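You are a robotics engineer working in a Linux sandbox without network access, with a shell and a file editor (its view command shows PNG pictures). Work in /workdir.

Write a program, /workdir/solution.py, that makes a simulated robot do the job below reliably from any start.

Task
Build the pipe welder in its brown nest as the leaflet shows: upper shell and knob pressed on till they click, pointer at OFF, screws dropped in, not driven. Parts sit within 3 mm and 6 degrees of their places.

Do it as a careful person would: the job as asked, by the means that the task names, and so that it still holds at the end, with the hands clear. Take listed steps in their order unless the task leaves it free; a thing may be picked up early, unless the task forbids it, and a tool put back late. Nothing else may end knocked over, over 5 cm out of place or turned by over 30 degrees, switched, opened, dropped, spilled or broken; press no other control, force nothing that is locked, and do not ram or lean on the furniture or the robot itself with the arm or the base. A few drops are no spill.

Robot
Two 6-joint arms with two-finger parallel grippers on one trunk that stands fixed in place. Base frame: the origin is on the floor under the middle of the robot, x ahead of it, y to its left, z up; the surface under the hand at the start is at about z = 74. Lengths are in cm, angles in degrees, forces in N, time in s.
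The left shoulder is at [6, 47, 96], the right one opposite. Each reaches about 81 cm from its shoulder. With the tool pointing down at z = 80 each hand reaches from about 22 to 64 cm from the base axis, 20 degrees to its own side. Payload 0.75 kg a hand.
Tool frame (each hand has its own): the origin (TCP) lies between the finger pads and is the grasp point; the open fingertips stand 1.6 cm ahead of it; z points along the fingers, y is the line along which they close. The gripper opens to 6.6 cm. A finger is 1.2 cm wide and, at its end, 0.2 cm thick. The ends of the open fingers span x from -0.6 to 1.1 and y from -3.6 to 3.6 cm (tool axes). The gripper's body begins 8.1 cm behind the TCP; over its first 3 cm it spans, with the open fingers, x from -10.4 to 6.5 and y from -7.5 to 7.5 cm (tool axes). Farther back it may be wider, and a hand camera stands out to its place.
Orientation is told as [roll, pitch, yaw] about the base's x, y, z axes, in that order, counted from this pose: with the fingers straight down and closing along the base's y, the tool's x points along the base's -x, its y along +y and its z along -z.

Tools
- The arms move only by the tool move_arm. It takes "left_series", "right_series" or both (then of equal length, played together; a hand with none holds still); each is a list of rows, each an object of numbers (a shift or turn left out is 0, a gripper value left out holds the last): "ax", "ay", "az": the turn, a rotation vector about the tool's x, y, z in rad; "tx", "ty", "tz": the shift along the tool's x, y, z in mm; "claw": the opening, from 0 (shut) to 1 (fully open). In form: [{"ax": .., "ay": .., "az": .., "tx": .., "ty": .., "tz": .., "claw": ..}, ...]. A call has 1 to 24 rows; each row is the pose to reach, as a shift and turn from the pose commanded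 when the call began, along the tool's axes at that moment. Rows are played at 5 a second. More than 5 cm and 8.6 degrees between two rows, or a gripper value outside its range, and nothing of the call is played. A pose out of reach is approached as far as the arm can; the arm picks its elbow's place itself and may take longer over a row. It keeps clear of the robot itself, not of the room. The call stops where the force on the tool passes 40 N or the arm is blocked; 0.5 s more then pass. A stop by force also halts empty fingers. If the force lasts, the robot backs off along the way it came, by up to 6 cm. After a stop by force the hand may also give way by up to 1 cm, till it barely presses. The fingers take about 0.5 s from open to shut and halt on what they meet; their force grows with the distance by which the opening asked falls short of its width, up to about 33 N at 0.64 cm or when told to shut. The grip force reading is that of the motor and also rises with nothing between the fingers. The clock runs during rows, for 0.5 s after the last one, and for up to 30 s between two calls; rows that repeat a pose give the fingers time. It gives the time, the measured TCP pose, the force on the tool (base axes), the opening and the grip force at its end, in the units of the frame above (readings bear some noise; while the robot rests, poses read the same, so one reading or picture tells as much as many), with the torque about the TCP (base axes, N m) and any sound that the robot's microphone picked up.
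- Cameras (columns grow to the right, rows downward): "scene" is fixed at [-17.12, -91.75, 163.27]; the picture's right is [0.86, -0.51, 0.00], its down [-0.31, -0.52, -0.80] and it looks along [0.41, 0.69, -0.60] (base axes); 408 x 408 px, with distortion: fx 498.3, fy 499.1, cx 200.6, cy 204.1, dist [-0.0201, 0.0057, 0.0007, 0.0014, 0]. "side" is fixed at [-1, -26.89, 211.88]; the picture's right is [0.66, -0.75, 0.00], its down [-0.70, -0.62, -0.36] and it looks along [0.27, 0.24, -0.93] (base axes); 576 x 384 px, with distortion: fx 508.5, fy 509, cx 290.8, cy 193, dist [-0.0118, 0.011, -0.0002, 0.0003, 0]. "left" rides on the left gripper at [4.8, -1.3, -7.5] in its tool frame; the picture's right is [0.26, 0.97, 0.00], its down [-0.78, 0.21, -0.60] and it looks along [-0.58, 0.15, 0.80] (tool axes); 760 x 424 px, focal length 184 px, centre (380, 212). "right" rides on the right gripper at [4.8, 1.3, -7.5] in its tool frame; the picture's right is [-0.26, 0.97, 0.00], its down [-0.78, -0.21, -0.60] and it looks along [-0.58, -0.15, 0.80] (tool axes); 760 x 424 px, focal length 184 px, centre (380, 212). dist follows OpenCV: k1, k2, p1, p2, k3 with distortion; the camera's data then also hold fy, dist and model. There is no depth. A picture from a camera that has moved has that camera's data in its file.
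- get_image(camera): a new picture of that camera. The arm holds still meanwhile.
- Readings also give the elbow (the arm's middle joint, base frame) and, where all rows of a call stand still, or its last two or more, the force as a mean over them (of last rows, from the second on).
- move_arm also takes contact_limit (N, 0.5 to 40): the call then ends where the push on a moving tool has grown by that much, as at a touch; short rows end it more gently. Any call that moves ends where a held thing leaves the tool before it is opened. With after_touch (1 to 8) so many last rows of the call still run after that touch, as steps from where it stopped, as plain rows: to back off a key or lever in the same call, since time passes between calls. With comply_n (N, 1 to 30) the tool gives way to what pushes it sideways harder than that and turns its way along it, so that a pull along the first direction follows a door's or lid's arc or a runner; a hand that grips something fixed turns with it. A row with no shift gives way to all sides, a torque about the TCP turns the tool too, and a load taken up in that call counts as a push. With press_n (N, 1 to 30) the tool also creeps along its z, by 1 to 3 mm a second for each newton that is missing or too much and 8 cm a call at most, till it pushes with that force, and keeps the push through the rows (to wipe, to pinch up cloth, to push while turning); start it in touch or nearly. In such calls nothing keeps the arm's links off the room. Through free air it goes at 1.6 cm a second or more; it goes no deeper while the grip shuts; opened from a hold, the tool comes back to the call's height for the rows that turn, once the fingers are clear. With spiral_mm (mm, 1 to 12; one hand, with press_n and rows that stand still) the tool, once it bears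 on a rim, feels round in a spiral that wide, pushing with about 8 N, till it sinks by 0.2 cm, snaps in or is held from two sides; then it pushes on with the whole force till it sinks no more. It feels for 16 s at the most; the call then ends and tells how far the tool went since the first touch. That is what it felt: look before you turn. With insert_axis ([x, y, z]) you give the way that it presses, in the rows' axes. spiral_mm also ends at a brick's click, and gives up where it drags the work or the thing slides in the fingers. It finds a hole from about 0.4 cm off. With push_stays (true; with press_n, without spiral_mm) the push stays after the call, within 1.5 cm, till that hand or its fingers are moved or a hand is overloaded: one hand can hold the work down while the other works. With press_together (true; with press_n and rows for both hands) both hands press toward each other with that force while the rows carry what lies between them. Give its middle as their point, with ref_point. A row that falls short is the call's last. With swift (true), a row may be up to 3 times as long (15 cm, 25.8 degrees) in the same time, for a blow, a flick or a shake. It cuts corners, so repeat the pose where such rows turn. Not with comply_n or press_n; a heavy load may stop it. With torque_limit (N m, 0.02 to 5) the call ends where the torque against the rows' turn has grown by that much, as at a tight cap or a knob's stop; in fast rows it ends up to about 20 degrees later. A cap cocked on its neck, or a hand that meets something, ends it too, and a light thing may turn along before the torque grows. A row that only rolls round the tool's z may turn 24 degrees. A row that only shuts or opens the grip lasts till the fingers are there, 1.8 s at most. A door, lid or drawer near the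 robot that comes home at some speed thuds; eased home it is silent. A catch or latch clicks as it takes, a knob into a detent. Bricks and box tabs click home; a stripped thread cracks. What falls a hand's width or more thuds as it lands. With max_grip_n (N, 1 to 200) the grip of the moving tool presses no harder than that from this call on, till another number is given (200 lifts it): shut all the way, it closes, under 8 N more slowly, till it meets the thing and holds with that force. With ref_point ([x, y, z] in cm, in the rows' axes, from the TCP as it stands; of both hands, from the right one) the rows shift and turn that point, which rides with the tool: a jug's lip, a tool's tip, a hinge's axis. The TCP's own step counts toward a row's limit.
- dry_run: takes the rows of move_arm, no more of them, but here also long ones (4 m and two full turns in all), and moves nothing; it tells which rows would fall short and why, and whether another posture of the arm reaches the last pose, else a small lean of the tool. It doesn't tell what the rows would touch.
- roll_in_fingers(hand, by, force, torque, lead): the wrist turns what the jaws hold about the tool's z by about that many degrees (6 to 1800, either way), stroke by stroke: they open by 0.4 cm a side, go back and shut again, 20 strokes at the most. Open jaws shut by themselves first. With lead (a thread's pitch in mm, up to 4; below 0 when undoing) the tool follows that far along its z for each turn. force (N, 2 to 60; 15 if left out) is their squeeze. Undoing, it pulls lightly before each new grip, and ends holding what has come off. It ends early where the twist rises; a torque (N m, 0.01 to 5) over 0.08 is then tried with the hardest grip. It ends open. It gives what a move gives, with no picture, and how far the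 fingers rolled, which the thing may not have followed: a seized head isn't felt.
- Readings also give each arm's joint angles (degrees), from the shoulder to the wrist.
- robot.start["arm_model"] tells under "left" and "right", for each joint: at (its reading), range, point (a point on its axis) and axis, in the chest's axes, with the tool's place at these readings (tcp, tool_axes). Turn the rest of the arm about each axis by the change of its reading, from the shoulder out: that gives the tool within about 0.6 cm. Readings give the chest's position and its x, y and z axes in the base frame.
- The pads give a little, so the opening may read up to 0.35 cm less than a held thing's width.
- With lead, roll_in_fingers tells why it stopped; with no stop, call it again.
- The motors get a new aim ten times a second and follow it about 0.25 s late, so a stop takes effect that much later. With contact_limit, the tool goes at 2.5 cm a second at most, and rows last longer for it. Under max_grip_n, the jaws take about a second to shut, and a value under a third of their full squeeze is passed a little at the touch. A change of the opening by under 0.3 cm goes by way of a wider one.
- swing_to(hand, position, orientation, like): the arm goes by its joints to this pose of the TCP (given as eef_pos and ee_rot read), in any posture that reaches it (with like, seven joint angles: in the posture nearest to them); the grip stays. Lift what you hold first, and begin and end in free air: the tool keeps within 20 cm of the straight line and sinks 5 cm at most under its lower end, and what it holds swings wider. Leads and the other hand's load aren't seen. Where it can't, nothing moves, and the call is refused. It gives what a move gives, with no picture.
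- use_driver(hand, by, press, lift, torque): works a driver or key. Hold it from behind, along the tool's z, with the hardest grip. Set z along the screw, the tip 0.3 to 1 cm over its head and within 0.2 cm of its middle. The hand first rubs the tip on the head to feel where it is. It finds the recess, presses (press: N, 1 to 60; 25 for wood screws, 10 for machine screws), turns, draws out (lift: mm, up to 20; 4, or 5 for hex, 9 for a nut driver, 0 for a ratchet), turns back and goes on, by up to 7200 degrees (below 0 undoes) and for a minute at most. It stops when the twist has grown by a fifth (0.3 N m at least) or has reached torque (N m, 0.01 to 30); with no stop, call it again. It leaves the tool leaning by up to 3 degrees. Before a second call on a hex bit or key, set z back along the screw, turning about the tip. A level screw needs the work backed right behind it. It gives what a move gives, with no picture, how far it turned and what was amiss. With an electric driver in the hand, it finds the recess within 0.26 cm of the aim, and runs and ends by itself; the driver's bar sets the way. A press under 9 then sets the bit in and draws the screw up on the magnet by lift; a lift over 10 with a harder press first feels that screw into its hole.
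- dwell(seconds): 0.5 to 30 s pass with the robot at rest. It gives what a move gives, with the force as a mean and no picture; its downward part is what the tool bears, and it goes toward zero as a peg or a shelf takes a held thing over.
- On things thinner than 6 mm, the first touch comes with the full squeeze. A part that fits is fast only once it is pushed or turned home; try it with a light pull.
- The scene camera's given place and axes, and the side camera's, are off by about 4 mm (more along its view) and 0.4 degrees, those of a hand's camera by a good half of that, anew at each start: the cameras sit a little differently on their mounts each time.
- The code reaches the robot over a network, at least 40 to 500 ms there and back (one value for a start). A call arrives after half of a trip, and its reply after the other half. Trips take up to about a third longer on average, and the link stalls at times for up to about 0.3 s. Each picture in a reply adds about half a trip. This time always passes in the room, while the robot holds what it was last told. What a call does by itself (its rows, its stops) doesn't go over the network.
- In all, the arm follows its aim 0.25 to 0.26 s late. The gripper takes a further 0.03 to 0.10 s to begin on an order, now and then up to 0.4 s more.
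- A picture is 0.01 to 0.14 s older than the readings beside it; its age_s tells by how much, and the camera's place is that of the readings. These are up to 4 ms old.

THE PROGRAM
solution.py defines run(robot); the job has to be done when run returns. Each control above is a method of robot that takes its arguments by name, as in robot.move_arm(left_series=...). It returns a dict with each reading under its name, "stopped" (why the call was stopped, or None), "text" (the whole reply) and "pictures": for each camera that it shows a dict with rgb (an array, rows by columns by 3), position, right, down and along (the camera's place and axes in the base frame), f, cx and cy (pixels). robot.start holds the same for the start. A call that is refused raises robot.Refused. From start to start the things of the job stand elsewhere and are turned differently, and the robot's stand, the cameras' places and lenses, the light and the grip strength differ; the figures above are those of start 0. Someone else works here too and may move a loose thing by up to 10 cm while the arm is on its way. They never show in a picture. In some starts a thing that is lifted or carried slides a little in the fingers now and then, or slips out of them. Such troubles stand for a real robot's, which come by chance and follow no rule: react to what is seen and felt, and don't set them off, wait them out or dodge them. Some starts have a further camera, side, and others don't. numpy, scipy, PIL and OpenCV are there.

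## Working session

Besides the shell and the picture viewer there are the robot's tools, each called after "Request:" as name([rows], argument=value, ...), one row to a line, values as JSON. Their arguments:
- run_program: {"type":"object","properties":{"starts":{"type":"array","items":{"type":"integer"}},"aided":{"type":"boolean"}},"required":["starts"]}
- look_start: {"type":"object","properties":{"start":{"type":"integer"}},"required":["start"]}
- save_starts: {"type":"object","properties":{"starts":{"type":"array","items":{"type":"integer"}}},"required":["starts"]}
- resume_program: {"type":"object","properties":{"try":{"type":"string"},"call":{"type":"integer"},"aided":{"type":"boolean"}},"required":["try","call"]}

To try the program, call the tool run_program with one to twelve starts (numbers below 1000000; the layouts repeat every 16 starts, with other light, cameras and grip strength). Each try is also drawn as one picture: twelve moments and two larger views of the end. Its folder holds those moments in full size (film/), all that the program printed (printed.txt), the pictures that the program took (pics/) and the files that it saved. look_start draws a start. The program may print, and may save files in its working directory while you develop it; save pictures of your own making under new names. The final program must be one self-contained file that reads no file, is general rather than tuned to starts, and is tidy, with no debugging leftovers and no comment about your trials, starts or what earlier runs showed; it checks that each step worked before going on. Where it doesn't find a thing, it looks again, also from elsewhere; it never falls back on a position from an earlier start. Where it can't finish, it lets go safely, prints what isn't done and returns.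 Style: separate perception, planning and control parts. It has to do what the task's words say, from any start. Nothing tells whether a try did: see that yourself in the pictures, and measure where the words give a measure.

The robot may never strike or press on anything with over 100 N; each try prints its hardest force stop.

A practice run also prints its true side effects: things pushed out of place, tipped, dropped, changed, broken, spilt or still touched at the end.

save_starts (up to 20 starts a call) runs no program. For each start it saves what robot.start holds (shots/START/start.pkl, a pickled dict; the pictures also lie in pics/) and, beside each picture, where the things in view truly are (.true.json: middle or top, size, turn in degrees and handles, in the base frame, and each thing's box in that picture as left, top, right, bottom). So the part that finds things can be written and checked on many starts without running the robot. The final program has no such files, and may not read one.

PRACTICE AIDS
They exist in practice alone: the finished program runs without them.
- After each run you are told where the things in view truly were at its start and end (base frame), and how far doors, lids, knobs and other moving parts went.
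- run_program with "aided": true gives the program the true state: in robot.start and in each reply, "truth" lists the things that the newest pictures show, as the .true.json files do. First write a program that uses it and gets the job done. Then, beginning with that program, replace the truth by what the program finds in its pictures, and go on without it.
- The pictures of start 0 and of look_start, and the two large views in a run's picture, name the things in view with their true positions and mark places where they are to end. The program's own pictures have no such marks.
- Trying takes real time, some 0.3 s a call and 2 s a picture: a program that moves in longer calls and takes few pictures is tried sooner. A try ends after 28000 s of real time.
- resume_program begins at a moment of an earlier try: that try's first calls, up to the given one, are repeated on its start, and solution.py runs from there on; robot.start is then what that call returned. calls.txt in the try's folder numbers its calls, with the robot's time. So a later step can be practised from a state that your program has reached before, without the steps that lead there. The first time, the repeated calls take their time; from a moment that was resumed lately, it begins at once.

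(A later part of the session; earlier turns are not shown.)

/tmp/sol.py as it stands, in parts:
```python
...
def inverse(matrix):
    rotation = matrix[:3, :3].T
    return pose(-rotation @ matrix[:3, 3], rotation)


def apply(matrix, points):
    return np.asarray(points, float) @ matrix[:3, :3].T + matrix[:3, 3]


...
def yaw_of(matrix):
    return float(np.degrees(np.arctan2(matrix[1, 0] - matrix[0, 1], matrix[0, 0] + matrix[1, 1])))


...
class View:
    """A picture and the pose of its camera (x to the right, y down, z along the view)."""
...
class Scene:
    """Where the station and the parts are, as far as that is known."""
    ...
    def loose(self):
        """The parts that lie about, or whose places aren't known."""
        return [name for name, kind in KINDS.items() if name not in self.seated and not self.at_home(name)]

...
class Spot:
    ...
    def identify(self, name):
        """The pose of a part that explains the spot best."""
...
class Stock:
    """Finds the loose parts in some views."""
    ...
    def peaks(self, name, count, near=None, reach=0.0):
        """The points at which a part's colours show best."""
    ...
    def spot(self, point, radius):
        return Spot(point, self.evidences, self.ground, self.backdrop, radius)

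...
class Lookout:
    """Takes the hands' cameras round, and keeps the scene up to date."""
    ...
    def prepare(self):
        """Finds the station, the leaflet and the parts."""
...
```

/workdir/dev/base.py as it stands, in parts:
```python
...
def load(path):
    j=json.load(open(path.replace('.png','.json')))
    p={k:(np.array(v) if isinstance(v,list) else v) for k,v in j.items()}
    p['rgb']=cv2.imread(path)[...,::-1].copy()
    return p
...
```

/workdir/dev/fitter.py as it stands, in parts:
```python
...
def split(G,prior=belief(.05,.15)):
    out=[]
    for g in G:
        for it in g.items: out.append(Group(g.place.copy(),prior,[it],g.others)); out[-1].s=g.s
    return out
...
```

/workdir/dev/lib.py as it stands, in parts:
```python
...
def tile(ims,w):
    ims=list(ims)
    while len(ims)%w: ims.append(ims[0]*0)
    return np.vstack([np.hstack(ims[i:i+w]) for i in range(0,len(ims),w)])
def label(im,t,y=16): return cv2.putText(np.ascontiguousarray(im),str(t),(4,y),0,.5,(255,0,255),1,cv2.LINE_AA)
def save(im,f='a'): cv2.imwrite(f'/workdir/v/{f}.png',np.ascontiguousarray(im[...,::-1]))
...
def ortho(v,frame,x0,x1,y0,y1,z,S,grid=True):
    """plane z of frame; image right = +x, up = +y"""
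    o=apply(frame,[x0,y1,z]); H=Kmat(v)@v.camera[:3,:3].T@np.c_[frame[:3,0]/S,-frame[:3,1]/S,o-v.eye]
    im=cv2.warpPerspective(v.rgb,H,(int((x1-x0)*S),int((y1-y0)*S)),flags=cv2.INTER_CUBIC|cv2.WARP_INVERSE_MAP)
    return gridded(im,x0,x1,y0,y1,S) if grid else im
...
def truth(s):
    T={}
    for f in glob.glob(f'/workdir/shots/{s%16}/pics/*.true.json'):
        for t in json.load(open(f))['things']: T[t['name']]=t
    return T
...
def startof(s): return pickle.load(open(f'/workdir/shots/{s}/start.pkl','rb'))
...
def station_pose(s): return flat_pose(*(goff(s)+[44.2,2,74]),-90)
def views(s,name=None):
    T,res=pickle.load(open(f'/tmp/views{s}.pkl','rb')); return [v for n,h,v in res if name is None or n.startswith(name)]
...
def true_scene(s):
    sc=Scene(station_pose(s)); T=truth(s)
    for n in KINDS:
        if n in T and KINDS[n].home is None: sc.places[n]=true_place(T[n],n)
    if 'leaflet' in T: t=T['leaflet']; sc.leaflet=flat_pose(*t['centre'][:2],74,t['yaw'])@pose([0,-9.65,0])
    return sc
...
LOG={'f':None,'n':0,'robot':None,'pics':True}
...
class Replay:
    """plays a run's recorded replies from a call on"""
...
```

```bash
cd /workdir; head -70 runs/025_start25/log.txt; cat src/c_vision.py
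```

```text
7 c5 look left 0.63 570 [-0.1 -0.0 -0.0|0.0 -0.0 0.0] 
10 c7 look left 0.73 762 [-0.0 0.0 0.0|-0.0 0.0 0.0] 
14 c9 look left 0.69 516 [-0.0 -0.1 0.1|-0.0 -0.0 0.0] 
20 c11 look left 0.80 654 [-0.1 0.0 0.0|-0.0 -0.0 0.0] 
25 c13 look left 0.76 634 [-0.0 -0.1 0.1|-0.0 -0.0 -0.0] 
27 c15 look left 0.78 552 [0.1 0.1 -0.1|-0.0 -0.0 0.0] 
30 c17 look left 0.75 439 [0.1 0.1 -0.1|0.0 -0.0 0.0] 
32 c19 look left 0.50 181 [-0.0 0.1 -0.0|0.0 -0.0 -0.0] 
35 c21 look left 0.59 397 [0.3 0.0 -0.1|0.0 -0.0 0.0] 
37 c23 look left 0.65 599 [0.2 -0.0 -0.0|-0.0 -0.0 -0.0] 
44 c26 look right 0.62 641 [0.2 0.1 0.1|-0.0 0.1 -0.0] 
48 c28 look right 0.68 451 [-0.0 -0.1 0.1|0.0 -0.0 -0.0] 
53 c30 look right 0.72 676 [0.0 -0.0 -0.0|0.0 0.0 0.0] 
55 c32 look right 0.73 603 [-0.1 0.0 0.0|0.0 0.0 0.0] 
61 c34 look right 0.73 644 [0.0 0.0 0.1|-0.0 -0.0 -0.0] 
64 c36 look right 0.74 692 [0.1 -0.0 -0.0|0.0 0.0 0.0] 
66 c38 look right 0.72 268 [0.0 -0.0 -0.0|0.0 0.0 -0.0] 
69 c40 look right 0.76 475 [0.0 0.1 0.0|0.0 0.0 -0.0] 
71 c42 look right 0.75 714 [0.0 -0.0 -0.1|0.0 -0.0 0.0] 
74 c44 look right 0.64 789 [0.1 -0.1 -0.0|-0.0 -0.0 -0.0] 
77 c46 look right 0.65 543 [0.3 -0.0 -0.1|0.0 0.0 0.0] 
80 c48 look right 0.80 468 [0.1 0.0 -0.0|0.0 -0.0 0.0] 
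82 c50 look right 0.75 516 [0.1 -0.0 -0.0|-0.0 -0.0 -0.0] 
84 c52 look right 0.38 38 [0.0 0.0 0.0|0.0 0.0 0.0] 
84 c52 found lower shell sc 40.5 q 0.80 sup 0.59 [-31.26 -8.48 0.98] yaw 98 lean 0 #1
84 c52 found upper shell sc 36.3 q 0.77 sup 0.53 [32.24 -10.83 0.94] yaw -101 lean 0 #2
84 c52 found lamp keeper sc 0.7 q 0.66 sup 0.23 [40.83 0.60 0.85] yaw 123 lean 89 #3
84 c52 found blue capacitor sc 1.9 q 0.84 sup 0.71 [31.00 11.22 1.59] yaw 99 lean 0 #4
84 c52 found rocker switch sc 2.1 q 0.67 sup 0.60 [25.50 6.77 1.35] yaw 145 lean 0 #5
84 c52 found mains inlet sc 1.8 q 0.77 sup 0.50 [14.43 10.21 0.75] yaw 169 lean 0 #6
84 c52 ATTEMPT lower shell 0 
120 c55 look left 0.83 293 [0.1 0.1 -0.1|0.0 0.0 0.0] 
125 c57 look left 0.70 548 [0.0 0.1 0.1|-0.0 -0.0 0.0] 
125 c57 close lower shell sc 49.9 q 0.70 sup 0.61 [0.2 0.1 -0.2|-0.1 -0.1 0.0] lean 0 #7
125 c57 PLAN lower shell left 4.37 0 0 False 24.39 
133 c59 look left 0.75 289 [0.0 0.2 -0.1|0.0 -0.0 0.0] 
133 c59 measure lower shell 0.57 1829 [0.3 -0.2 -0.0|0.1 -0.1 0.0] #8
133 c59 shows lower shell 0.75 of 115.2 
139 c63 grip lower shell [0.05 -0.05 0.04] 4.32 31.60 0.40 
141 c65 look left 0.79 314 [0.1 0.2 -0.0|0.0 -0.0 0.0] 
141 c65 held lower shell 0.54 2026 [-0.8 0.0 -0.3|-0.4 0.2 -0.1]  #9
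145 c67 look left 0.75 482 [0.1 -0.1 0.1|-0.0 0.0 0.0] 
145 c67 held lower shell 0.54 2024 [0.0 0.0 0.0|0.0 0.0 -0.0]  #10
152 c73 open 5.57 5.60 0.10 -0.10 
154 c74 ATTEMPT lower shell 1 
159 c76 look left 0.78 550 [0.0 -0.0 0.0|-0.0 -0.0 0.0] 
163 c78 look left 0.78 619 [-0.2 -0.0 0.0|-0.0 0.0 0.0] 
163 c78 close lower shell sc 54.7 q 0.74 sup 0.64 [0.2 -0.2 0.3|-0.0 0.1 -0.1] lean 0 #11
163 c78 PLAN lower shell right 3.55 0 0 True 1.62 
174 c81 look right 0.77 559 [0.0 -0.1 0.1|-0.0 -0.0 0.0] 
174 c81 measure lower shell 0.56 1702 [0.0 -0.0 0.1|-0.1 0.1 0.0] #12
174 c81 shows lower shell 0.72 of 141.2 
179 c84 grip lower shell [0.00 -0.11 -0.06] 3.48 31.00 2.50 
181 c86 look right 0.78 486 [-0.1 -0.0 -0.1|-0.0 0.0 -0.0] 
181 c86 held lower shell 0.54 1889 [-0.5 0.1 0.2|0.0 0.4 -0.0]  #13
189 c89 look right 0.76 406 [-0.0 0.0 0.0|0.0 0.0 0.0] 
189 c89 held lower shell 0.56 1876 [0.1 -0.0 -0.0|0.0 -0.0 -0.0]  #14
195 c92 TRY lower shell IN (0.2 0.4 4.0 F2) land (-0.1 0.5 -2.5 F1) 
195 c93 look right 0.72 478 [-0.1 -0.1 0.1|0.0 0.0 0.0] 
195 c93 held lower shell 0.55 1878 [-0.0 -0.0 -0.0|0.0 -0.0 -0.0]  #15
195 c93 in (-0.1 0.5 -2.5 F1) 0.34 
199 c96 down (-1.1 0.4 -9.6 F12) 
201 c98 open 4.75 4.80 0.00 -0.80 
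203 c101 look right 0.71 589 [0.1 -0.0 0.2|0.0 0.0 0.0] 
203 c101 measure lower shell 0.60 1651 [0.3 0.7 0.2|-0.1 -0.3 0.1] #16
203 c101 measure lower shell 0.59 1656 [0.4 0.6 -3.3|-0.6 -0.1 0.2] #17
203 c101 measure lower shell 0.25 1708 [-0.0 -0.5 -1.9|-1.9 1.5 0.6] #18
203 c101 TRUTH lower shell [-0.01 -0.02 -0.09] yaw 0 tilt 0 
203 c101 STEP lower shell True cpu 44.27 
203 c101 ATTEMPT red indicator 0 
# ======================================================================================
# Perception: pictures, and fitting shapes to them
# ======================================================================================


class View:
    """A picture and the pose of its camera (x to the right, y down, z along the view)."""

    def __init__(self, picture, camera=None):
        self.rgb = picture["rgb"]
        self.focal = np.array([picture["f"], picture.get("fy", picture["f"])], float)
        self.centre = np.array([picture["cx"], picture["cy"]], float) - PIXEL_ORIGIN
        axes = nearest_rotation(np.array([picture["right"], picture["down"], picture["along"]]).T)
        self.camera = pose(picture["position"], axes) if camera is None else camera
        self.size = np.array(self.rgb.shape[1::-1])
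        self.hidden = np.zeros(self.rgb.shape[:2], np.uint8)
        self.gain = np.ones(3)
        self._smooth = None

    @property
    def eye(self):
        return self.camera[:3, 3]

    def local(self, points):
        return (np.asarray(points, float) - self.eye) @ self.camera[:3, :3]

    def project(self, points):
        local = self.local(points)
        return local[..., :2] / np.maximum(local[..., 2:], 0.3) * self.focal + self.centre

    def pixels(self):
        return np.stack(np.meshgrid(*map(np.arange, self.size)), -1)

    def rays(self, pixels):
        """Directions through pixels, scaled to unit depth."""
        flat = (np.asarray(pixels, float) - self.centre) / self.focal
        return flat @ self.camera[:3, :2].T + self.camera[:3, 2]

    def mask(self, solid, margin):
        """The pixels that a solid takes up, and a margin of pixels round them."""
        mask = np.zeros_like(self.hidden)
        for face in np.clip(self.project(solid.faces), -4000, 4000):
            cv2.fillConvexPoly(mask, np.rint(face * 8).astype(np.int32), 1, cv2.LINE_8, 3)
        return cv2.dilate(mask, np.ones((2 * margin + 1, 2 * margin + 1), np.uint8))

    def cover(self, solid, margin):
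        self.hidden = self.hidden | self.mask(solid, margin)

    def on_level(self, pixels, z):
        rays = self.rays(pixels)
        return self.eye + rays * ((z - self.eye[2]) / np.minimum(rays[..., 2], -1e-3))[..., None]

    def usable(self, pixels, margin=2):
        """Which pixels lie in the picture and aren't covered by the fingers."""
        inside = ((pixels >= margin) & (pixels <= self.size - 1 - margin)).all(-1)
        whole = np.clip(np.rint(pixels), 0, self.size - 1).astype(int)
        return inside & (self.hidden[whole[..., 1], whole[..., 0]] == 0)

    def colours(self, pixels):
        if self._smooth is None:
            self._smooth = cv2.GaussianBlur(self.rgb.astype(np.float32), (0, 0), 0.6)
        flat = pixels.reshape(-1, 2).astype(np.float32)
        padded = np.zeros((-(-max(len(flat), 1) // 256) * 256, 2), np.float32)
        padded[:len(flat)] = flat
        found = cv2.remap(self._smooth, padded.reshape(-1, 256, 2), None, cv2.INTER_LINEAR,
                          borderMode=cv2.BORDER_REPLICATE)
        return found.reshape(-1, 3)[:len(flat)].reshape(pixels.shape[:-1] + (3,)) / self.gain


PIXEL_ORIGIN = 0.5


def cast(solid, eye, rays):
    """For each ray from the eye, the first face of a solid that it meets (or -1) and how far along."""
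    corners = solid.faces - eye
    levels = np.einsum("fk,fk->f", corners[:, 0], solid.normals)
    front = np.flatnonzero(levels < -1e-9)
    faces, depths = np.full(len(rays), -1), np.full(len(rays), np.inf)
    if not len(front) or not len(rays):
        return faces, depths
    corners = corners[front]
    walls = np.cross(np.roll(corners, -1, 1), corners).astype(np.float32)
    rays32 = rays.astype(np.float32)
    inside = rays32 @ walls[:, 0].T >= 0
    for side in (1, 2, 3):
        inside &= rays32 @ walls[:, side].T >= 0
    ray, face = np.nonzero(inside)
    face = front[face]
    depth = levels[face] / np.minimum(np.einsum("nk,nk->n", rays[ray], solid.normals[face]), -1e-9)
    order = np.argsort(-depth)
    faces[ray[order]], depths[ray[order]] = face[order], depth[order]
    return faces, depths


def shaded(solid, faces):
    """The colours of faces as lit from above."""
    return solid.colours[faces] * (0.55 + 0.45 * solid.normals[faces, 2:])


def sample_lines(view, lines, spacing):
    """Evenly spaced points on the lines in a picture: each one's line, its share of that, and its normal."""
    local = view.local(lines)
    low, high = -view.centre / view.focal, (view.size - view.centre) / view.focal
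    margins = np.concatenate([local[..., :2] - low * local[..., 2:], high * local[..., 2:] - local[..., :2],
                              local[..., 2:] - 1.0], 2)
    crossings = margins[:, 0] / (margins[:, 0] - margins[:, 1] + 1e-12)
    shares = np.c_[np.where(margins[:, 0] < 0, crossings, 0).max(1), np.where(margins[:, 1] < 0, crossings, 1).min(1)]
    seen = (shares[:, 1] > shares[:, 0]) & (margins.max(1) > 0).all(1)
    ends = lines[:, :1] + (lines[:, 1:] - lines[:, :1]) * np.clip(shares, 0, 1)[..., None]
    pixels, depths = view.project(ends), view.local(ends)[..., 2]
    spans = np.linalg.norm(pixels[:, 1] - pixels[:, 0], axis=1) * seen / spacing
    marks = np.r_[0, np.cumsum(spans)]
    stops = np.arange(0.5, marks[-1])
    line = np.searchsorted(marks, stops) - 1
    edge = 0.1 / (1 + spans[line])
    along = np.clip((stops - marks[line]) / spans[line], edge, 1 - edge)
    along = along * depths[line, 0] / (along * depths[line, 0] + (1 - along) * depths[line, 1])
    normals = unit(pixels[line, 1] - pixels[line, 0])[:, ::-1] * [1, -1]
    return line, shares[line, 0] + along * (shares[line, 1] - shares[line, 0]), normals


class Outline:
    """Points on the edges of a solid that show in a view, with the contrast expected across each."""

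    def __init__(self, view, solid, place, others=None, spacing=3.0, rim_only=False):
        lines = apply(place, solid.lines)
        line, share, normals = sample_lines(view, lines, spacing)
        points = lines[line, 0] + (lines[line, 1] - lines[line, 0]) * share[:, None]
        pixels = view.project(points)
        keep = view.usable(pixels)
        normals, points, pixels = normals[keep], points[keep], pixels[keep]

        world = solid.moved(place) if others is None else solid.moved(place) + others
        sides = pixels + np.array([-0.03, 0.03])[:, None, None] * normals
        faces, depths = (a.reshape(2, -1) for a in cast(world, view.eye, view.rays(sides.reshape(-1, 2))))
        depth = view.local(points)[:, 2]
        own = (faces >= 0) & (faces < len(solid.faces)) & (np.abs(depths - depth) < 0.06 + 0.002 * depth)
        depths = np.minimum(depths, 1e3)
        step = np.abs(depths[0] - depths[1]) > 0.12
        crease = np.einsum("nk,nk->n", *world.normals[faces]) < 0.8
        painted = np.abs(world.colours[faces[0]] - world.colours[faces[1]]).max(1) > 1
        keep = own.any(0) & (depths.min(0) > depth - 0.06 - 0.002 * depth) & (step | crease | painted)
        if rim_only:
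            keep &= (faces < 0).any(0)
        shades = shaded(world, faces) * np.where(step & ~painted & (depths > depths[::-1]), 0.8, 1.0)[..., None]

        self.points = apply(inverse(place), points[keep])
        self.normals = normals[keep]
        self.shades = shades[:, keep]
        self.open = faces[:, keep] < 0

    def __len__(self):
        return len(self.points)

    def slopes(self, view, place, offsets):
        """How strongly the picture changes as expected across each point, at offsets along its normal."""
        pixels = view.project(apply(place, self.points))
        along = self.normals[:, ::-1] * [1, -1]
        grid = pixels[:, None] + self.normals[:, None] * np.r_[offsets[0] - 0.5, offsets + 0.5][:, None]
        profile = sum(view.colours(grid + k * along[:, None]) for k in (-1, 0, 1)) / 3
        change = np.diff(profile, axis=1)
        contrast = self.shades[1] - self.shades[0]
        known = ~self.open.any(0) & (np.linalg.norm(contrast, axis=1) > 8)
        directed = np.einsum("nok,nk->no", change, unit(contrast))
        plain = np.linalg.norm(change, axis=2)
        slopes = np.where(known[:, None], np.maximum(directed, 0.3 * plain), plain)
        usable = view.usable(grid, 0)
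        return pixels, slopes * (usable[:, 1:] & usable[:, :-1])

    def matches(self, view, place, reach):
        """Up to three edges in the picture near each point: their places along its normal, and strengths."""
        offsets = np.arange(-reach - 1.0, reach + 1.5)
        pixels, slopes = self.slopes(view, place, offsets)
        before, middle, after = slopes[:, :-2], slopes[:, 1:-1], slopes[:, 2:]
        peaks = np.where((middle >= before) & (middle > after) & (before > 0) & (after > 0), middle, 0)
        finer = offsets[1:-1] + 0.5 * (after - before) / np.maximum(2 * middle - before - after, 1e-6)
        best = np.argsort(-peaks, axis=1)[:, :3]
        strengths = np.take_along_axis(peaks, best, 1)
        places = np.clip(np.take_along_axis(finer, best, 1), -reach - 1, reach + 1)
        return np.einsum("nk,nk->n", pixels, self.normals)[:, None] + places, strengths


def pick_matches(levels, places, strengths, tolerance):
    """For each point, the miss to its likeliest edge and the weight that this deserves."""
    misses = places - levels[:, None]
    worth = strengths ** 2 / (strengths ** 2 + WEAK_EDGE ** 2)
    worth = worth * np.sqrt(strengths / np.maximum(strengths.max(1, keepdims=True), 1e-6))
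    weights = worth / (1 + (misses / tolerance) ** 2) ** 2
    best = weights.argmax(1)[:, None]
    return np.take_along_axis(misses, best, 1)[:, 0], np.take_along_axis(weights, best, 1)[:, 0]


WEAK_EDGE = 7.0
EDGE_NOISE = 2.5


def level_gradients(view, points, normals, pivot):
    """How the pixels of points move along their normals when their body is nudged about a pivot."""
    local = view.local(points)
    scaled = normals * view.focal / local[:, 2:]
    by_shift = np.c_[scaled, -np.einsum("nk,nk->n", scaled, local[:, :2] / local[:, 2:])] @ view.camera[:3, :3].T
    return np.c_[by_shift, np.cross(points - pivot, by_shift)]


def belief(shift, turning, axes=None):
    """The information matrix of a pose known to within a shift and a turn (one value or three each)."""
    spreads = np.r_[np.broadcast_to(shift, 3), np.radians(np.broadcast_to(turning, 3))]
    frame = np.kron(np.eye(2), np.eye(3) if axes is None else axes[:3, :3])
    return frame @ np.diag(spreads ** -2.0) @ frame.T


def carried(information, lever):
    """The information about a nudge, restated for a pivot that lies a lever away from the old one."""
    carry = np.eye(6)
    carry[:3, 3:] = np.cross(np.eye(3), lever)
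    return carry.T @ information @ carry


class Fit:
    """A solid's pose as fitted to some views. support is the share of its edges that the pictures bear out."""

    def __init__(self, views, solid, start, prior, others=None, reaches=(5, 3, 2), spacing=3.0, expected=None,
                 rim_only=False):
        expected = start if expected is None else expected
        self.place, self.information, self.support, self.count = start, prior, 0.0, 0
        for number, reach in enumerate(reaches):
            if number == 0 or reaches[number - 1] > 3:
                self.outlines = [(view, Outline(view, solid, self.place, others, spacing, rim_only)) for view in views]
            seen = [(view, outline) + outline.matches(view, self.place, reach)
                    for view, outline in self.outlines if len(outline) > 5]
            if not seen:
                return
            for tolerance in np.geomspace(reach, max(0.8, reach / 3), 5):
                misses, weights, gradients = map(np.concatenate, zip(*[self._pulls(*item, tolerance) for item in seen]))
                weighted = gradients.T * weights / EDGE_NOISE ** 2
                self.information = weighted @ gradients + prior
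                pull = weighted @ misses + prior @ difference(self.place, expected)
                self.place = nudged(self.place, np.linalg.solve(self.information, pull))
        self.weights, self.support, self.count = weights, float(weights.mean()), len(weights)

    def _pulls(self, view, outline, places, strengths, tolerance):
        points = apply(self.place, outline.points)
        levels = np.einsum("nk,nk->n", view.project(points), outline.normals)
        return pick_matches(levels, places, strengths, tolerance) + (
            level_gradients(view, points, outline.normals, self.place[:3, 3]),)


def slide(view, solid, place, reach, others=None, spacing=4.0):
    """Shifts a pose across the view, by up to reach pixels, to where its edges match the picture best."""
    outline = Outline(view, solid, place, others, spacing)
    if len(outline) < 6:
        return place, 0.0
    span = int(reach * 1.42) + 2
    _, slopes = outline.slopes(view, place, np.arange(-span, span + 0.5))
    worth = slopes ** 2 / (slopes ** 2 + (2 * WEAK_EDGE) ** 2)
    worth = cv2.blur(cv2.dilate(worth.astype(np.float32), np.ones((1, 3))), (3, 1))
    steps = np.arange(-reach, reach + 0.5, 1.5)
    shifts = np.stack(np.meshgrid(steps, steps), -1).reshape(-1, 2)
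    columns = np.rint(outline.normals @ shifts.T).astype(int) + span
    scores = np.take_along_axis(worth, columns, 1).mean(0)
    middle = apply(place, outline.points).mean(0)
    pixel = view.project(middle)
    old, new = unit(view.rays(np.array([pixel, pixel + shifts[scores.argmax()]])))
    return shifted(place, (new - old) * length(middle - view.eye)), float(scores.max())
```

```bash
cd /workdir; cat src/f_eye.py src/dc_screw.py; cat dev/lg.py dev/rd.py dev/summ.py
```

```text
class HandCamera:
    """A hand's camera: it finds its own place on the hand from the fingers, and the hand's from landmarks."""

    RAIL_ROW = 362

    def __init__(self, picture, read_pose, calibration):
        self.calibration = calibration
        self.told_mount = inverse(read_pose) @ View(picture).camera
        self.mount = self.told_mount
        self.mount_belief = belief([0.25, 0.25, 0.5], 0.15, self.mount)
        self.mount_views = 0

    def learn_mount(self, picture, gap):
        """Corrects the camera's place on the hand by the outline of the fingers."""
        view = View(picture, pose(rotation=self.mount[:3, :3]))
        view.hidden[335:] = 1
        shape = fingers(gap).at(*-self.mount[:3, 3])
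        start, reaches = (pose(), (3, 2)) if self.mount_views else (self._dark_match(view, shape), (7, 5, 3, 2))
        fit = Fit([view], shape, start, self.mount_belief, None, reaches, 4.0, pose(), rim_only=True)
        if fit.support > 0.4:
            self.mount = inverse(fit.place @ pose(-self.mount[:3, 3])) @ view.camera
            self.mount_belief = fit.information
            self.mount_views += 1
        return fit.support

    def _dark_match(self, view, shape):
        """The shift of the fingers at which their outline best parts dark from bright."""
        outline = Outline(view, shape, pose(), None, 6.0, rim_only=True)
        outward = outline.normals * np.where(outline.open[1], 4, -4)[:, None]
        across, along = np.arange(-0.9, 1.0, 0.15), np.arange(-1.8, 1.9, 0.2)
        shifts = np.array(list(itertools.product(across, across, along))) @ self.mount[:3, :3].T
        pixels = view.project(outline.points + shifts[:, None])
        inside, outside = (view.colours(pixels + sign * outward).mean(2) for sign in (-1, 1))
        return pose(shifts[(np.clip((outside - inside) / 40, -1, 1) * (inside < 80)).mean(1).argmax()])

    def view(self, picture, gap):
        """A view that stands where the calibration expects it, with the fingers masked."""
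        joints = self.calibration.chain.solve(View(picture).camera @ inverse(self.told_mount))
        tool = self.calibration.tool(joints)
        view = View(picture, tool @ self.mount)
        view.joints, view.tool = joints, tool
        view.hidden[self.RAIL_ROW:] = 1
        view.cover(fingers(gap).moved(tool), 2)
        return view

    def locate(self, view, landmarks, place, ground):
        """Moves a view to where the landmarks show it to be, and lets the calibration learn from that."""
        doubt = self.calibration.doubt(view.joints)
        prior = carried(np.linalg.inv(doubt), place[:3, 3] - view.tool[:3, 3])
        blur = view.focal[0] * (np.sqrt(np.trace(doubt[3:, 3:])) + np.sqrt(np.trace(doubt[:3, :3])) / 18)
        starts, reaches, spacing = [place], (3, 2), 4.0
        if blur > 3:
            reaches, spacing = (8, 5, 3, 2), 5.0
        if blur > 8:
            rolls = [view.tool @ turn("z", angle) @ inverse(view.tool) for angle in (-8, -4, 0, 4, 8)]
            starts, reaches = [slide(view, landmarks, roll @ place, 34, ground, 6.0)[0] for roll in rolls], (14,) + reaches
        fit = max((Fit([view], landmarks, start, prior, ground, reaches, spacing, place) for start in starts),
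                  key=lambda found: found.support)
        if fit.support > 0.4 and fit.count > (250 if blur > 8 else 60):
            correction = place @ inverse(fit.place)
            view.tool, view.camera = correction @ view.tool, correction @ view.camera
            self.calibration.learn(view.joints, view.tool,
                                   carried(fit.information - prior, view.tool[:3, 3] - place[:3, 3]))
        return fit


class RodSight:
    """A thin held part in some pictures. The fingers hide most of its edges, so it is found by its two ends,
    which stay put in the pictures while the ground moves.

    head and end tell how far its upper and lower ends lie from where they are expected, across the picture
    and up along the part. place is its expected pose in the last view.
    """

    STEP = 0.025
    HEAD = PIVOT = np.array([0.0, 0.0, 2.56])

    def __init__(self, views, place):
        self.views, self.place = views, place
        ray = unit(apply(place, self.HEAD / 2) - views[-1].eye)
        across = unit(np.cross(place[:3, 2], ray))
        self.axes = np.array([across, np.cross(ray, across)])
        self.slant = float(place[:3, 2] @ self.axes[1])
        self.head, self.end = np.zeros((2, 2))
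        self.head_noise = self.end_noise = 1.0

    def _colours(self, point, offsets):
        pixels = self.views[-1].project(apply(self.place, point) + offsets @ self.axes)
        return np.array([view.colours(pixels) for view in self.views])

    def pose(self, doubt, closing):
        """The part's likeliest pose, if its tip may have swung by so much since it was last measured."""
        pivot = apply(self.place, self.PIVOT)
        information = belief(0.06, np.degrees(doubt / self.PIVOT[2])) + np.outer(*[np.r_[closing, 0, 0, 0] / 0.02] * 2)
        pull = np.zeros(6)
        for point, offset, noise in ((self.HEAD, self.head, self.head_noise), (np.zeros(3), self.end, self.end_noise)):
            rows = np.c_[self.axes, np.cross(apply(self.place, point) - pivot, self.axes)] / noise
            information, pull = information + rows.T @ rows, pull + rows.T @ offset / noise
        return nudged(self.place @ pose(self.PIVOT), np.linalg.solve(information, pull)) @ pose(-self.PIVOT)


class ScrewSight(RodSight):
    """A held screw. It mirrors what is round it, so only its shape tells. sunk: how much of it a hole hides."""

    def __init__(self, views, place, sunk=0.0):
        super().__init__(views, place)
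        self.head, contrast = self._find_head()
        self.head_noise = 0.012 / np.clip(contrast, 0.01, 0.3)
        self.end, contrast = self._find_end(sunk)
        self.end_noise = 0.004 / np.clip(contrast, 0.01, 0.12)

    def _find_head(self):
        """The head shows as a dark oval, with light above it and on both sides of the shank."""
        size = np.array([0.29, 0.29 * np.sqrt(1 - self.slant ** 2) + 0.11 * self.slant])
        rim = np.array([about_z(np.radians(angle))[:2, 0] * size for angle in (70, 90, 110, 230, 310)])
        rises = np.arange(-0.3, 0.31, self.STEP)
        shifts = np.c_[0 * rises, rises][:, None]
        inside, outside = (np.log(self._colours(self.HEAD, shifts + rim + grow * unit(rim)).mean(3) + 25)
                           for grow in (-0.07, 0.07))
        scores = np.clip(outside - inside, -0.6, 0.6).mean((0, 2)) - 2 * rises ** 2
        return shifts[scores.argmax(), 0], float(scores.max())

    def _find_end(self, sunk):
        """The shank shows as a band that is unlike what lies to either side of it."""
        span = (self.HEAD[2] - sunk) * self.slant + self.head[1]
        rises, sides = np.arange(max(span - 0.6, 0.1), -1.0, -self.STEP), np.arange(-0.7, 0.71, self.STEP)
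        middles = np.stack(np.broadcast_arrays(sides[:, None] * (1 - rises / max(span, 0.7)), rises), -1)
        left, *inner, right = (self._colours(sunk * UP, middles + [side, 0]) for side in (-0.23, -0.09, 0, 0.09, 0.23))
        between = right - left
        shares = np.clip(np.sum((inner - left) * between, -1) / (np.sum(between ** 2, -1) + 1), 0, 1)
        unlike = np.linalg.norm(inner - left - shares[..., None] * between, axis=-1)
        band = np.sqrt(unlike / (np.linalg.norm(left + right, axis=-1) / 2 + 40)).mean(0).min(0)
        level = np.maximum(0.16, 0.62 * np.percentile(band[:, rises > 0], 40, axis=1).max())
        sums = np.cumsum(np.tanh(2.5 * (band / level - 1)) + 0.3 * (band / level - 1), 1) * self.STEP
        scores = sums - 0.4 * (rises - self.head[1]) ** 2 - 0.2 * sides[:, None] ** 2
        side, end = np.unravel_index(scores.argmax(), scores.shape)
        return middles[side, end], float(band[side, max(end - 12, 0):end + 1].mean() - band[side, end:end + 12].mean())


class StemSight(RodSight):
    """A held indicator. Its ends are where its hue stops."""

    HEAD, PIVOT = np.array([0.0, 0.0, 2.8]), np.array([0.0, 0.0, 1.95])

    def __init__(self, views, place, kind):
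        super().__init__(views, place)
        extent = (apply(place, kind.shape.corners()) - apply(place, self.PIVOT)) @ self.axes[1]
        rises = np.arange(extent.min() - 1.0, extent.max() + 0.6, self.STEP)
        offsets = np.stack(np.broadcast_arrays(np.array([-0.12, 0, 0.12])[:, None], rises), -1)
        colours, channel = self._colours(self.PIVOT, offsets), int(np.argmax(kind.colours[0]))
        rest = np.delete(colours, channel, -1).max(-1) * (1.25 if channel == 0 else 1.0)
        hue = (colours[..., channel] - rest) / (colours.sum(-1) + 40)
        hue = hue.max(1).min(0)
        own = np.median(hue[np.abs(rises) < 0.2])
        if own > 0.06:
            votes = np.clip(hue / own - 0.55, -0.25, 0.25) * self.STEP
            sums = np.cumsum(votes)
            head = rises[(sums - 0.1 * (rises - extent.max()) ** 2).argmax()] - extent.max() + 0.04
            end = rises[(sums + 0.05 * (rises - extent.min()) ** 2).argmin()] - extent.min() - 0.13
            if abs(end) > 0.2:
                self.head, self.end, self.head_noise, self.end_noise = np.array([0, head]), np.array([0, end]), 0.15, 0.08
import sys,re
# lg.py run_start part [maxlines] [skip]
run,part=sys.argv[1:3]; mx=int(sys.argv[3]) if len(sys.argv)>3 else 60; skip=int(sys.argv[4]) if len(sys.argv)>4 else 0; on=False; n=0
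for l in open('/workdir/runs/%s/log.txt'%run.replace('_','_start')):
    w=l.split()
    if len(w)>3 and w[2]=='ATTEMPT' and ' '.join(w[3:]).startswith(part): on=True
    if on and not (len(w)>2 and w[2]=='look' and float(w[4])>.45):
        n+=1
        if skip<n<=mx+skip: print(l.rstrip()[:210])
    if on and len(w)>2 and w[2]=='STEP': break
from lib import *
# rd.py run c0 c1 names... : readings + truth
run=sys.argv[1].replace('_','_start'); s=int(run.split('start')[1]); St=inverse(station_pose(s)); n=-1; h='right'
for k,kw,o in replies(run):
    if o is None: continue
    n+=1
    if n>int(sys.argv[3]): break
    if n<int(sys.argv[2]): continue
    if k=='move_arm': h='left' if 'left_series' in kw else 'right'; rows=kw[h+'_series']; d='%dr claw=%s'%(len(rows),'%.2f'%(6.6*rows[-1]['claw']) if 'claw' in rows[-1] else '-')
    else: d=k
    t=o.get('truth') or []; t=t['things'] if isinstance(t,dict) else t
    print(n,d,*([apply(St,apply(tool_of(o,h),TIP)).round(2),'gap',o[h+'_finger_gap'],o[h+'_grip_force'],'F',o[h+'_contact_force']] if h+'_finger_gap' in o else []),*['%s %s y%d t%d'%(x['name'][:4],apply(St,x['centre']).round(2),wrap(x['yaw']+90),x['tilt']) for x in t if x['name'].startswith(tuple(sys.argv[4:]))])
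import sys,re,glob
for d in sorted(glob.glob('/workdir/runs/%s_start*'%sys.argv[1]),key=lambda d:int(d.split('start')[-1])):
    o=[];cur='';t0=None
    for l in open(d+'/log.txt'):
        w=l.split()
        if len(w)<3: continue
        if w[2]=='ATTEMPT' and t0 is None: t0=int(w[0]); o.append('prep%d'%t0)
        if w[2]=='PLAN': cur+='P' if 'True' in l else 'D'
        if w[2]=='TRY': cur+='i' if ' IN ' in l else '.'
        if w[2]=='MISHAP': cur+='M'
        if w[2]=='CRASH': cur+='CRASH'
        if w[2]=='STOPPED': cur+='S'
        if w[2]=='SOUND': cur+='<%s>'%w[3]
        if w[2]=='STEP':
            o.append('%s:%s%s(%d)'%(w[3][:3] if w[3]!='screw' else 's',cur,'' if 'True' in l else '!!',int(w[0])-t0)); cur=''; t0=int(w[0]); cpu=w[-1]
    print(d.split('start')[-1],*o,'cpu',cpu)
```

```bash
cd /workdir/dev; cat > t25.py <<'E'
from lib import *
LOG['f']=open('/dev/null','w'); LOG['pics']=False
run=sys.argv[1]; s=int(run.split('start')[1])
R=Replay(run); k=Lookout(R)
keep={}
k.take_stock=lambda views,names,*a: keep.update(v=views,n=names)
k.prepare()
pickle.dump(([v.__dict__ for v in keep['v']],k.scene.station,k.scene.leaflet),open('/tmp/prep%d.pkl'%s,'wb'))
T=truth(s); M=inverse(station_pose(s))
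for n in keep['n']: print(n,apply(M,T[n]['centre']),T[n]['yaw'],T[n]['tilt'])
print('leaflet',(inverse(k.scene.station)@k.scene.leaflet)[:3,3],yaw_of(k.scene.leaflet),(M@true_scene(s).leaflet)[:3,3],yaw_of(true_scene(s).leaflet))
E
SRC=/workdir/bak/src_025 python t25.py 025_start25
```

```text
lower shell [-31.3  -8.4   0.9] 98.0 0
lamp keeper [29.2 23.1  0.6] -140.0 0
dial thermostat [ 18.3 -12.    2.1] 34.0 0
shaft bush [39.  19.2  0.6] 39.0 0
terminal block [36.1 -0.7  1. ] -177.0 0
blue capacitor [31.  11.2  1.6] 99.0 0
rocker switch [25.5  6.8  1.4] 146.0 0
mains inlet [14.4 10.2  0.8] 168.0 0
heater unit [-28.    9.8   1.8] 6.0 0
upper shell [ 32.3 -10.8   0.9] -101.0 0
pointer knob [41.   0.6  1.1] -22.0 18
leaflet [ 1.  22.3  0. ] -88.0 [-2. 18.  0.] -90.0
```

```bash
cd /workdir/dev; cat > t25b.py <<'E'
from lib import *
LOG['f']=open('/dev/null','w'); LOG['pics']=False
s=int(sys.argv[1])
V,st,lf=pickle.load(open('/tmp/prep%d.pkl'%s,'rb')); views=[]
for d in V: v=View.__new__(View); v.__dict__=d; views.append(v)
sc=Scene(st); sc.leaflet=lf; names=sc.loose()
S=Stock(sc,views,names); M=inverse(st)
for n in sys.argv[2:]:
    n=[x for x in names if x.startswith(n)][0]
    for val,p in S.peaks(n,4):
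        f=S.spot(p,KINDS[n].radius).identify(n)
        print(n,'%.2f'%val,apply(M,p),'->',apply(M,apply(f.place,KINDS[n].middle)),'sc %.1f q %.2f sup %.2f area %.1f'%(f.score,f.quality,f.fit.support,f.area),f.plausible)
ims=[]
for e in S.evidences[4:10:2]+S.evidences[14:24:3]:
    ims.append(np.hstack([(e.rgb.astype(np.float32)*(0.4+0.6*e.valid[...,None])).clip(0,255).astype(np.uint8),np.repeat((e.surprise.astype(np.float32)*255).astype(np.uint8)[...,None],3,2)])[::2,::2])
save(tile(ims,2))
E
python t25b.py 25 lamp dial shaft term heat point
```

```text
lamp keeper 0.82 [41.   0.5  0.6] -> [40.827  0.601  0.846] sc 0.7 q 0.66 sup 0.23 area 4.0 True
lamp keeper 0.82 [14.5  10.25  0.6 ] -> [14.465 10.278  0.597] sc 0.6 q 0.48 sup 0.24 area 4.1 True
lamp keeper 0.80 [  1.25 -18.5    0.6 ] -> [  1.633 -18.095   0.595] sc 0.1 q 0.82 sup 0.03 area 4.2 False
lamp keeper 0.80 [ -0.5 -18.5   0.6] -> [ -0.298 -18.076   0.596] sc 0.2 q 0.83 sup 0.04 area 4.0 False
dial thermostat 0.74 [-31.75 -18.25   0.6 ] -> [-31.46  -17.453   2.1  ] sc 0.3 q 0.20 sup 0.12 area 6.6 False
dial thermostat 0.73 [-36.25 -18.     0.6 ] -> [-37.275 -19.285   2.1  ] sc 0.5 q 0.39 sup 0.12 area 11.4 False
dial thermostat 0.72 [-27.75   5.5    1.2 ] -> [-27.721   5.592   1.591] sc 0.5 q 0.54 sup 0.11 area 6.8 False
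dial thermostat 0.69 [-28.5  -18.25   0.6 ] -> [-28.259 -17.464   2.1  ] sc 0.3 q 0.19 sup 0.12 area 7.1 False
shaft bush 0.75 [-32.5  -18.25   0.6 ] -> [-30.995 -17.858   0.699] sc 0.0 q 0.30 sup 0.05 area 1.8 False
shaft bush 0.75 [-31.   -18.25   0.6 ] -> [-29.704 -17.857   0.594] sc 0.0 q 0.44 sup 0.03 area 1.9 False
shaft bush 0.74 [-29.5  -18.25   0.6 ] -> [-29.681 -17.966   0.7  ] sc 0.0 q 0.35 sup 0.03 area 2.0 False
shaft bush 0.73 [-35.25 -18.     0.6 ] -> [-34.748 -18.621   0.595] sc 0.0 q 0.39 sup 0.04 area 2.1 False
terminal block 0.79 [-32.25 -18.25   0.6 ] -> [-32.389 -17.288   0.993] sc 0.1 q 0.03 sup 0.13 area 5.0 False
terminal block 0.78 [-30.25 -18.25   0.6 ] -> [-31.848 -17.448   0.786] sc 0.1 q 0.01 sup 0.12 area 6.4 False
terminal block 0.78 [-35.75 -18.     0.6 ] -> [-34.783 -17.305   1.09 ] sc 0.1 q 0.05 sup 0.11 area 4.8 False
terminal block 0.77 [-37.75 -18.25   0.6 ] -> [-38.525 -17.537   1.09 ] sc 0.1 q 0.02 sup 0.11 area 4.5 False
heater unit 0.58 [-10.75 -21.     0.6 ] -> [ -6.231 -25.616   1.756] sc 0.1 q -0.04 sup 0.01 area 66.0 False
heater unit 0.57 [  1.  -21.    0.6] -> [ -2.959 -25.516   1.755] sc 0.2 q 0.15 sup 0.01 area 45.6 False
heater unit 0.56 [-28.5   14.75   0.6 ] -> [-27.993   9.758   1.802] sc 59.4 q 0.60 sup 0.80 area 99.1 True
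heater unit 0.54 [-20.75 -20.5    0.6 ] -> [-25.382 -23.553   1.756] sc 0.2 q 0.00 sup 0.02 area 65.0 False
pointer knob 0.79 [  1.25 -18.25   0.6 ] -> [  2.518 -17.265   1.298] sc 0.2 q 0.77 sup 0.05 area 5.2 False
pointer knob 0.79 [ -1.   -18.25   0.6 ] -> [ -0.103 -17.011   1.3  ] sc 0.2 q 0.75 sup 0.06 area 5.2 False
pointer knob 0.79 [ -7.5  -18.25   0.6 ] -> [ -7.5   -17.205   1.3  ] sc 0.2 q 0.77 sup 0.06 area 5.1 False
pointer knob 0.78 [ -9.75 -18.25   0.6 ] -> [ -8.532 -16.985   1.299] sc 0.3 q 0.75 sup 0.07 area 5.3 False
```

View /workdir/v/a.png

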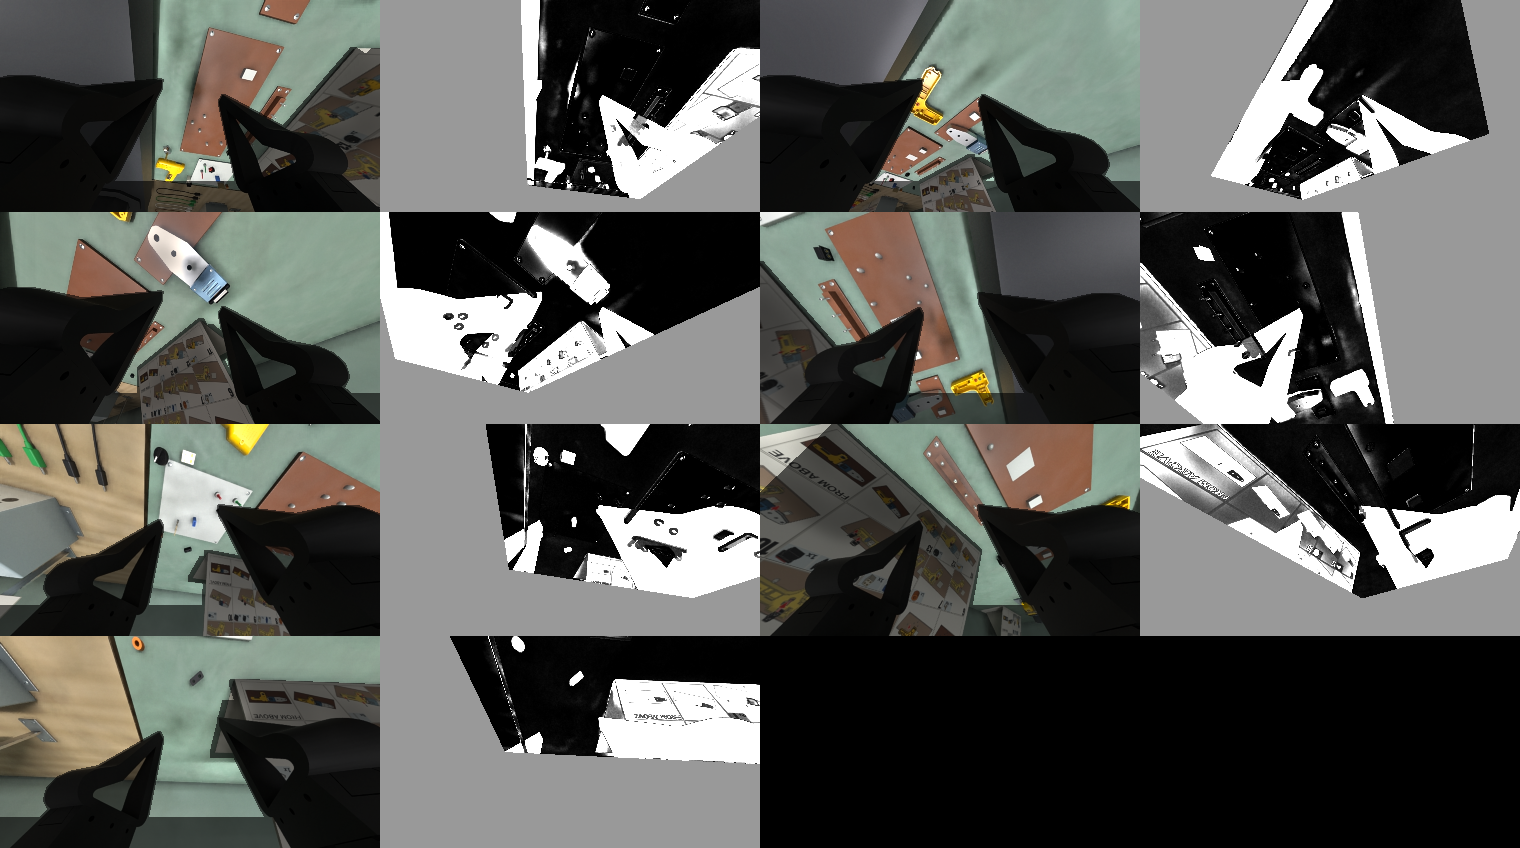

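```bash
cd /workdir/dev; ls /tmp/sv*.pkl /tmp/st*.pkl; ls ../runs; df -h /workdir | tail -1; cat > t_edge.py <<'E'
from lib import *
ims=[]
for s in range(16):
    st=startof(s); F=station_pose(s)
    cam='side' if 'side' in st['pictures'] else 'scene'
    ims.append(label(ortho(View(st['pictures']['scene']),F,-75,60,-30,45,0,2.8,False),'%d %s'%(s,F[:2,3].round(1))))
    for y in (-19.8,): cv2.line(ims[-1],(0,int((45-y)*2.8)),(30,int((45-y)*2.8)),(255,0,0),1)
    cv2.line(ims[-1],(int((43+75)*2.8),0),(int((43+75)*2.8),20),(255,0,0),1)
save(tile(ims,4))
E
python t_edge.py
```

```text
/tmp/st0.pkl
/tmp/st1.pkl
/tmp/st10.pkl
/tmp/st11.pkl
/tmp/st12.pkl
/tmp/st13.pkl
/tmp/st14.pkl
/tmp/st15.pkl
/tmp/st2.pkl
/tmp/st3.pkl
/tmp/st4.pkl
/tmp/st5.pkl
/tmp/st6.pkl
/tmp/st7.pkl
/tmp/st8.pkl
/tmp/st9.pkl
/tmp/stationG.pkl
/tmp/sv0.pkl
/tmp/sv1.pkl
/tmp/sv10.pkl
/tmp/sv11.pkl
/tmp/sv12.pkl
/tmp/sv13.pkl
/tmp/sv14.pkl
/tmp/sv15.pkl
/tmp/sv2.pkl
/tmp/sv3.pkl
/tmp/sv4.pkl
/tmp/sv5.pkl
/tmp/sv6.pkl
/tmp/sv7.pkl
/tmp/sv8.pkl
/tmp/sv9.pkl
002_start0
003_start6
004_start9
005_start9
006_start0
007_start0
007_start1
007_start2
008_start0
008_start2
009_start2
010_start3
010_start4
011_start4
011_start9
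012_start0
012_start1
012_start10
012_start12
012_start13
012_start4
012_start6
012_start8
013_start0
013_start1
013_start3
014_start1
014_start8
015_start4
015_start8
016_start4
016_start8
017_start4
017_start8
018_start14
018_start4
018_start8
018_start9
019_start8
020_start8
021_start0
021_start1
021_start2
021_start3
021_start4
021_start5
021_start6
021_start7
022_start10
022_start11
022_start12
022_start13
022_start14
022_start15
022_start8
022_start9
023_start0
023_start12
023_start15
023_start4
023_start5
023_start7
024_start16
024_start17
024_start19
024_start20
024_start24
024_start26
024_start28
024_start29
025_start18
025_start21
025_start22
025_start23
025_start25
025_start27
025_start30
025_start31
/dev/vda        252G   14G   68G  17% /
```

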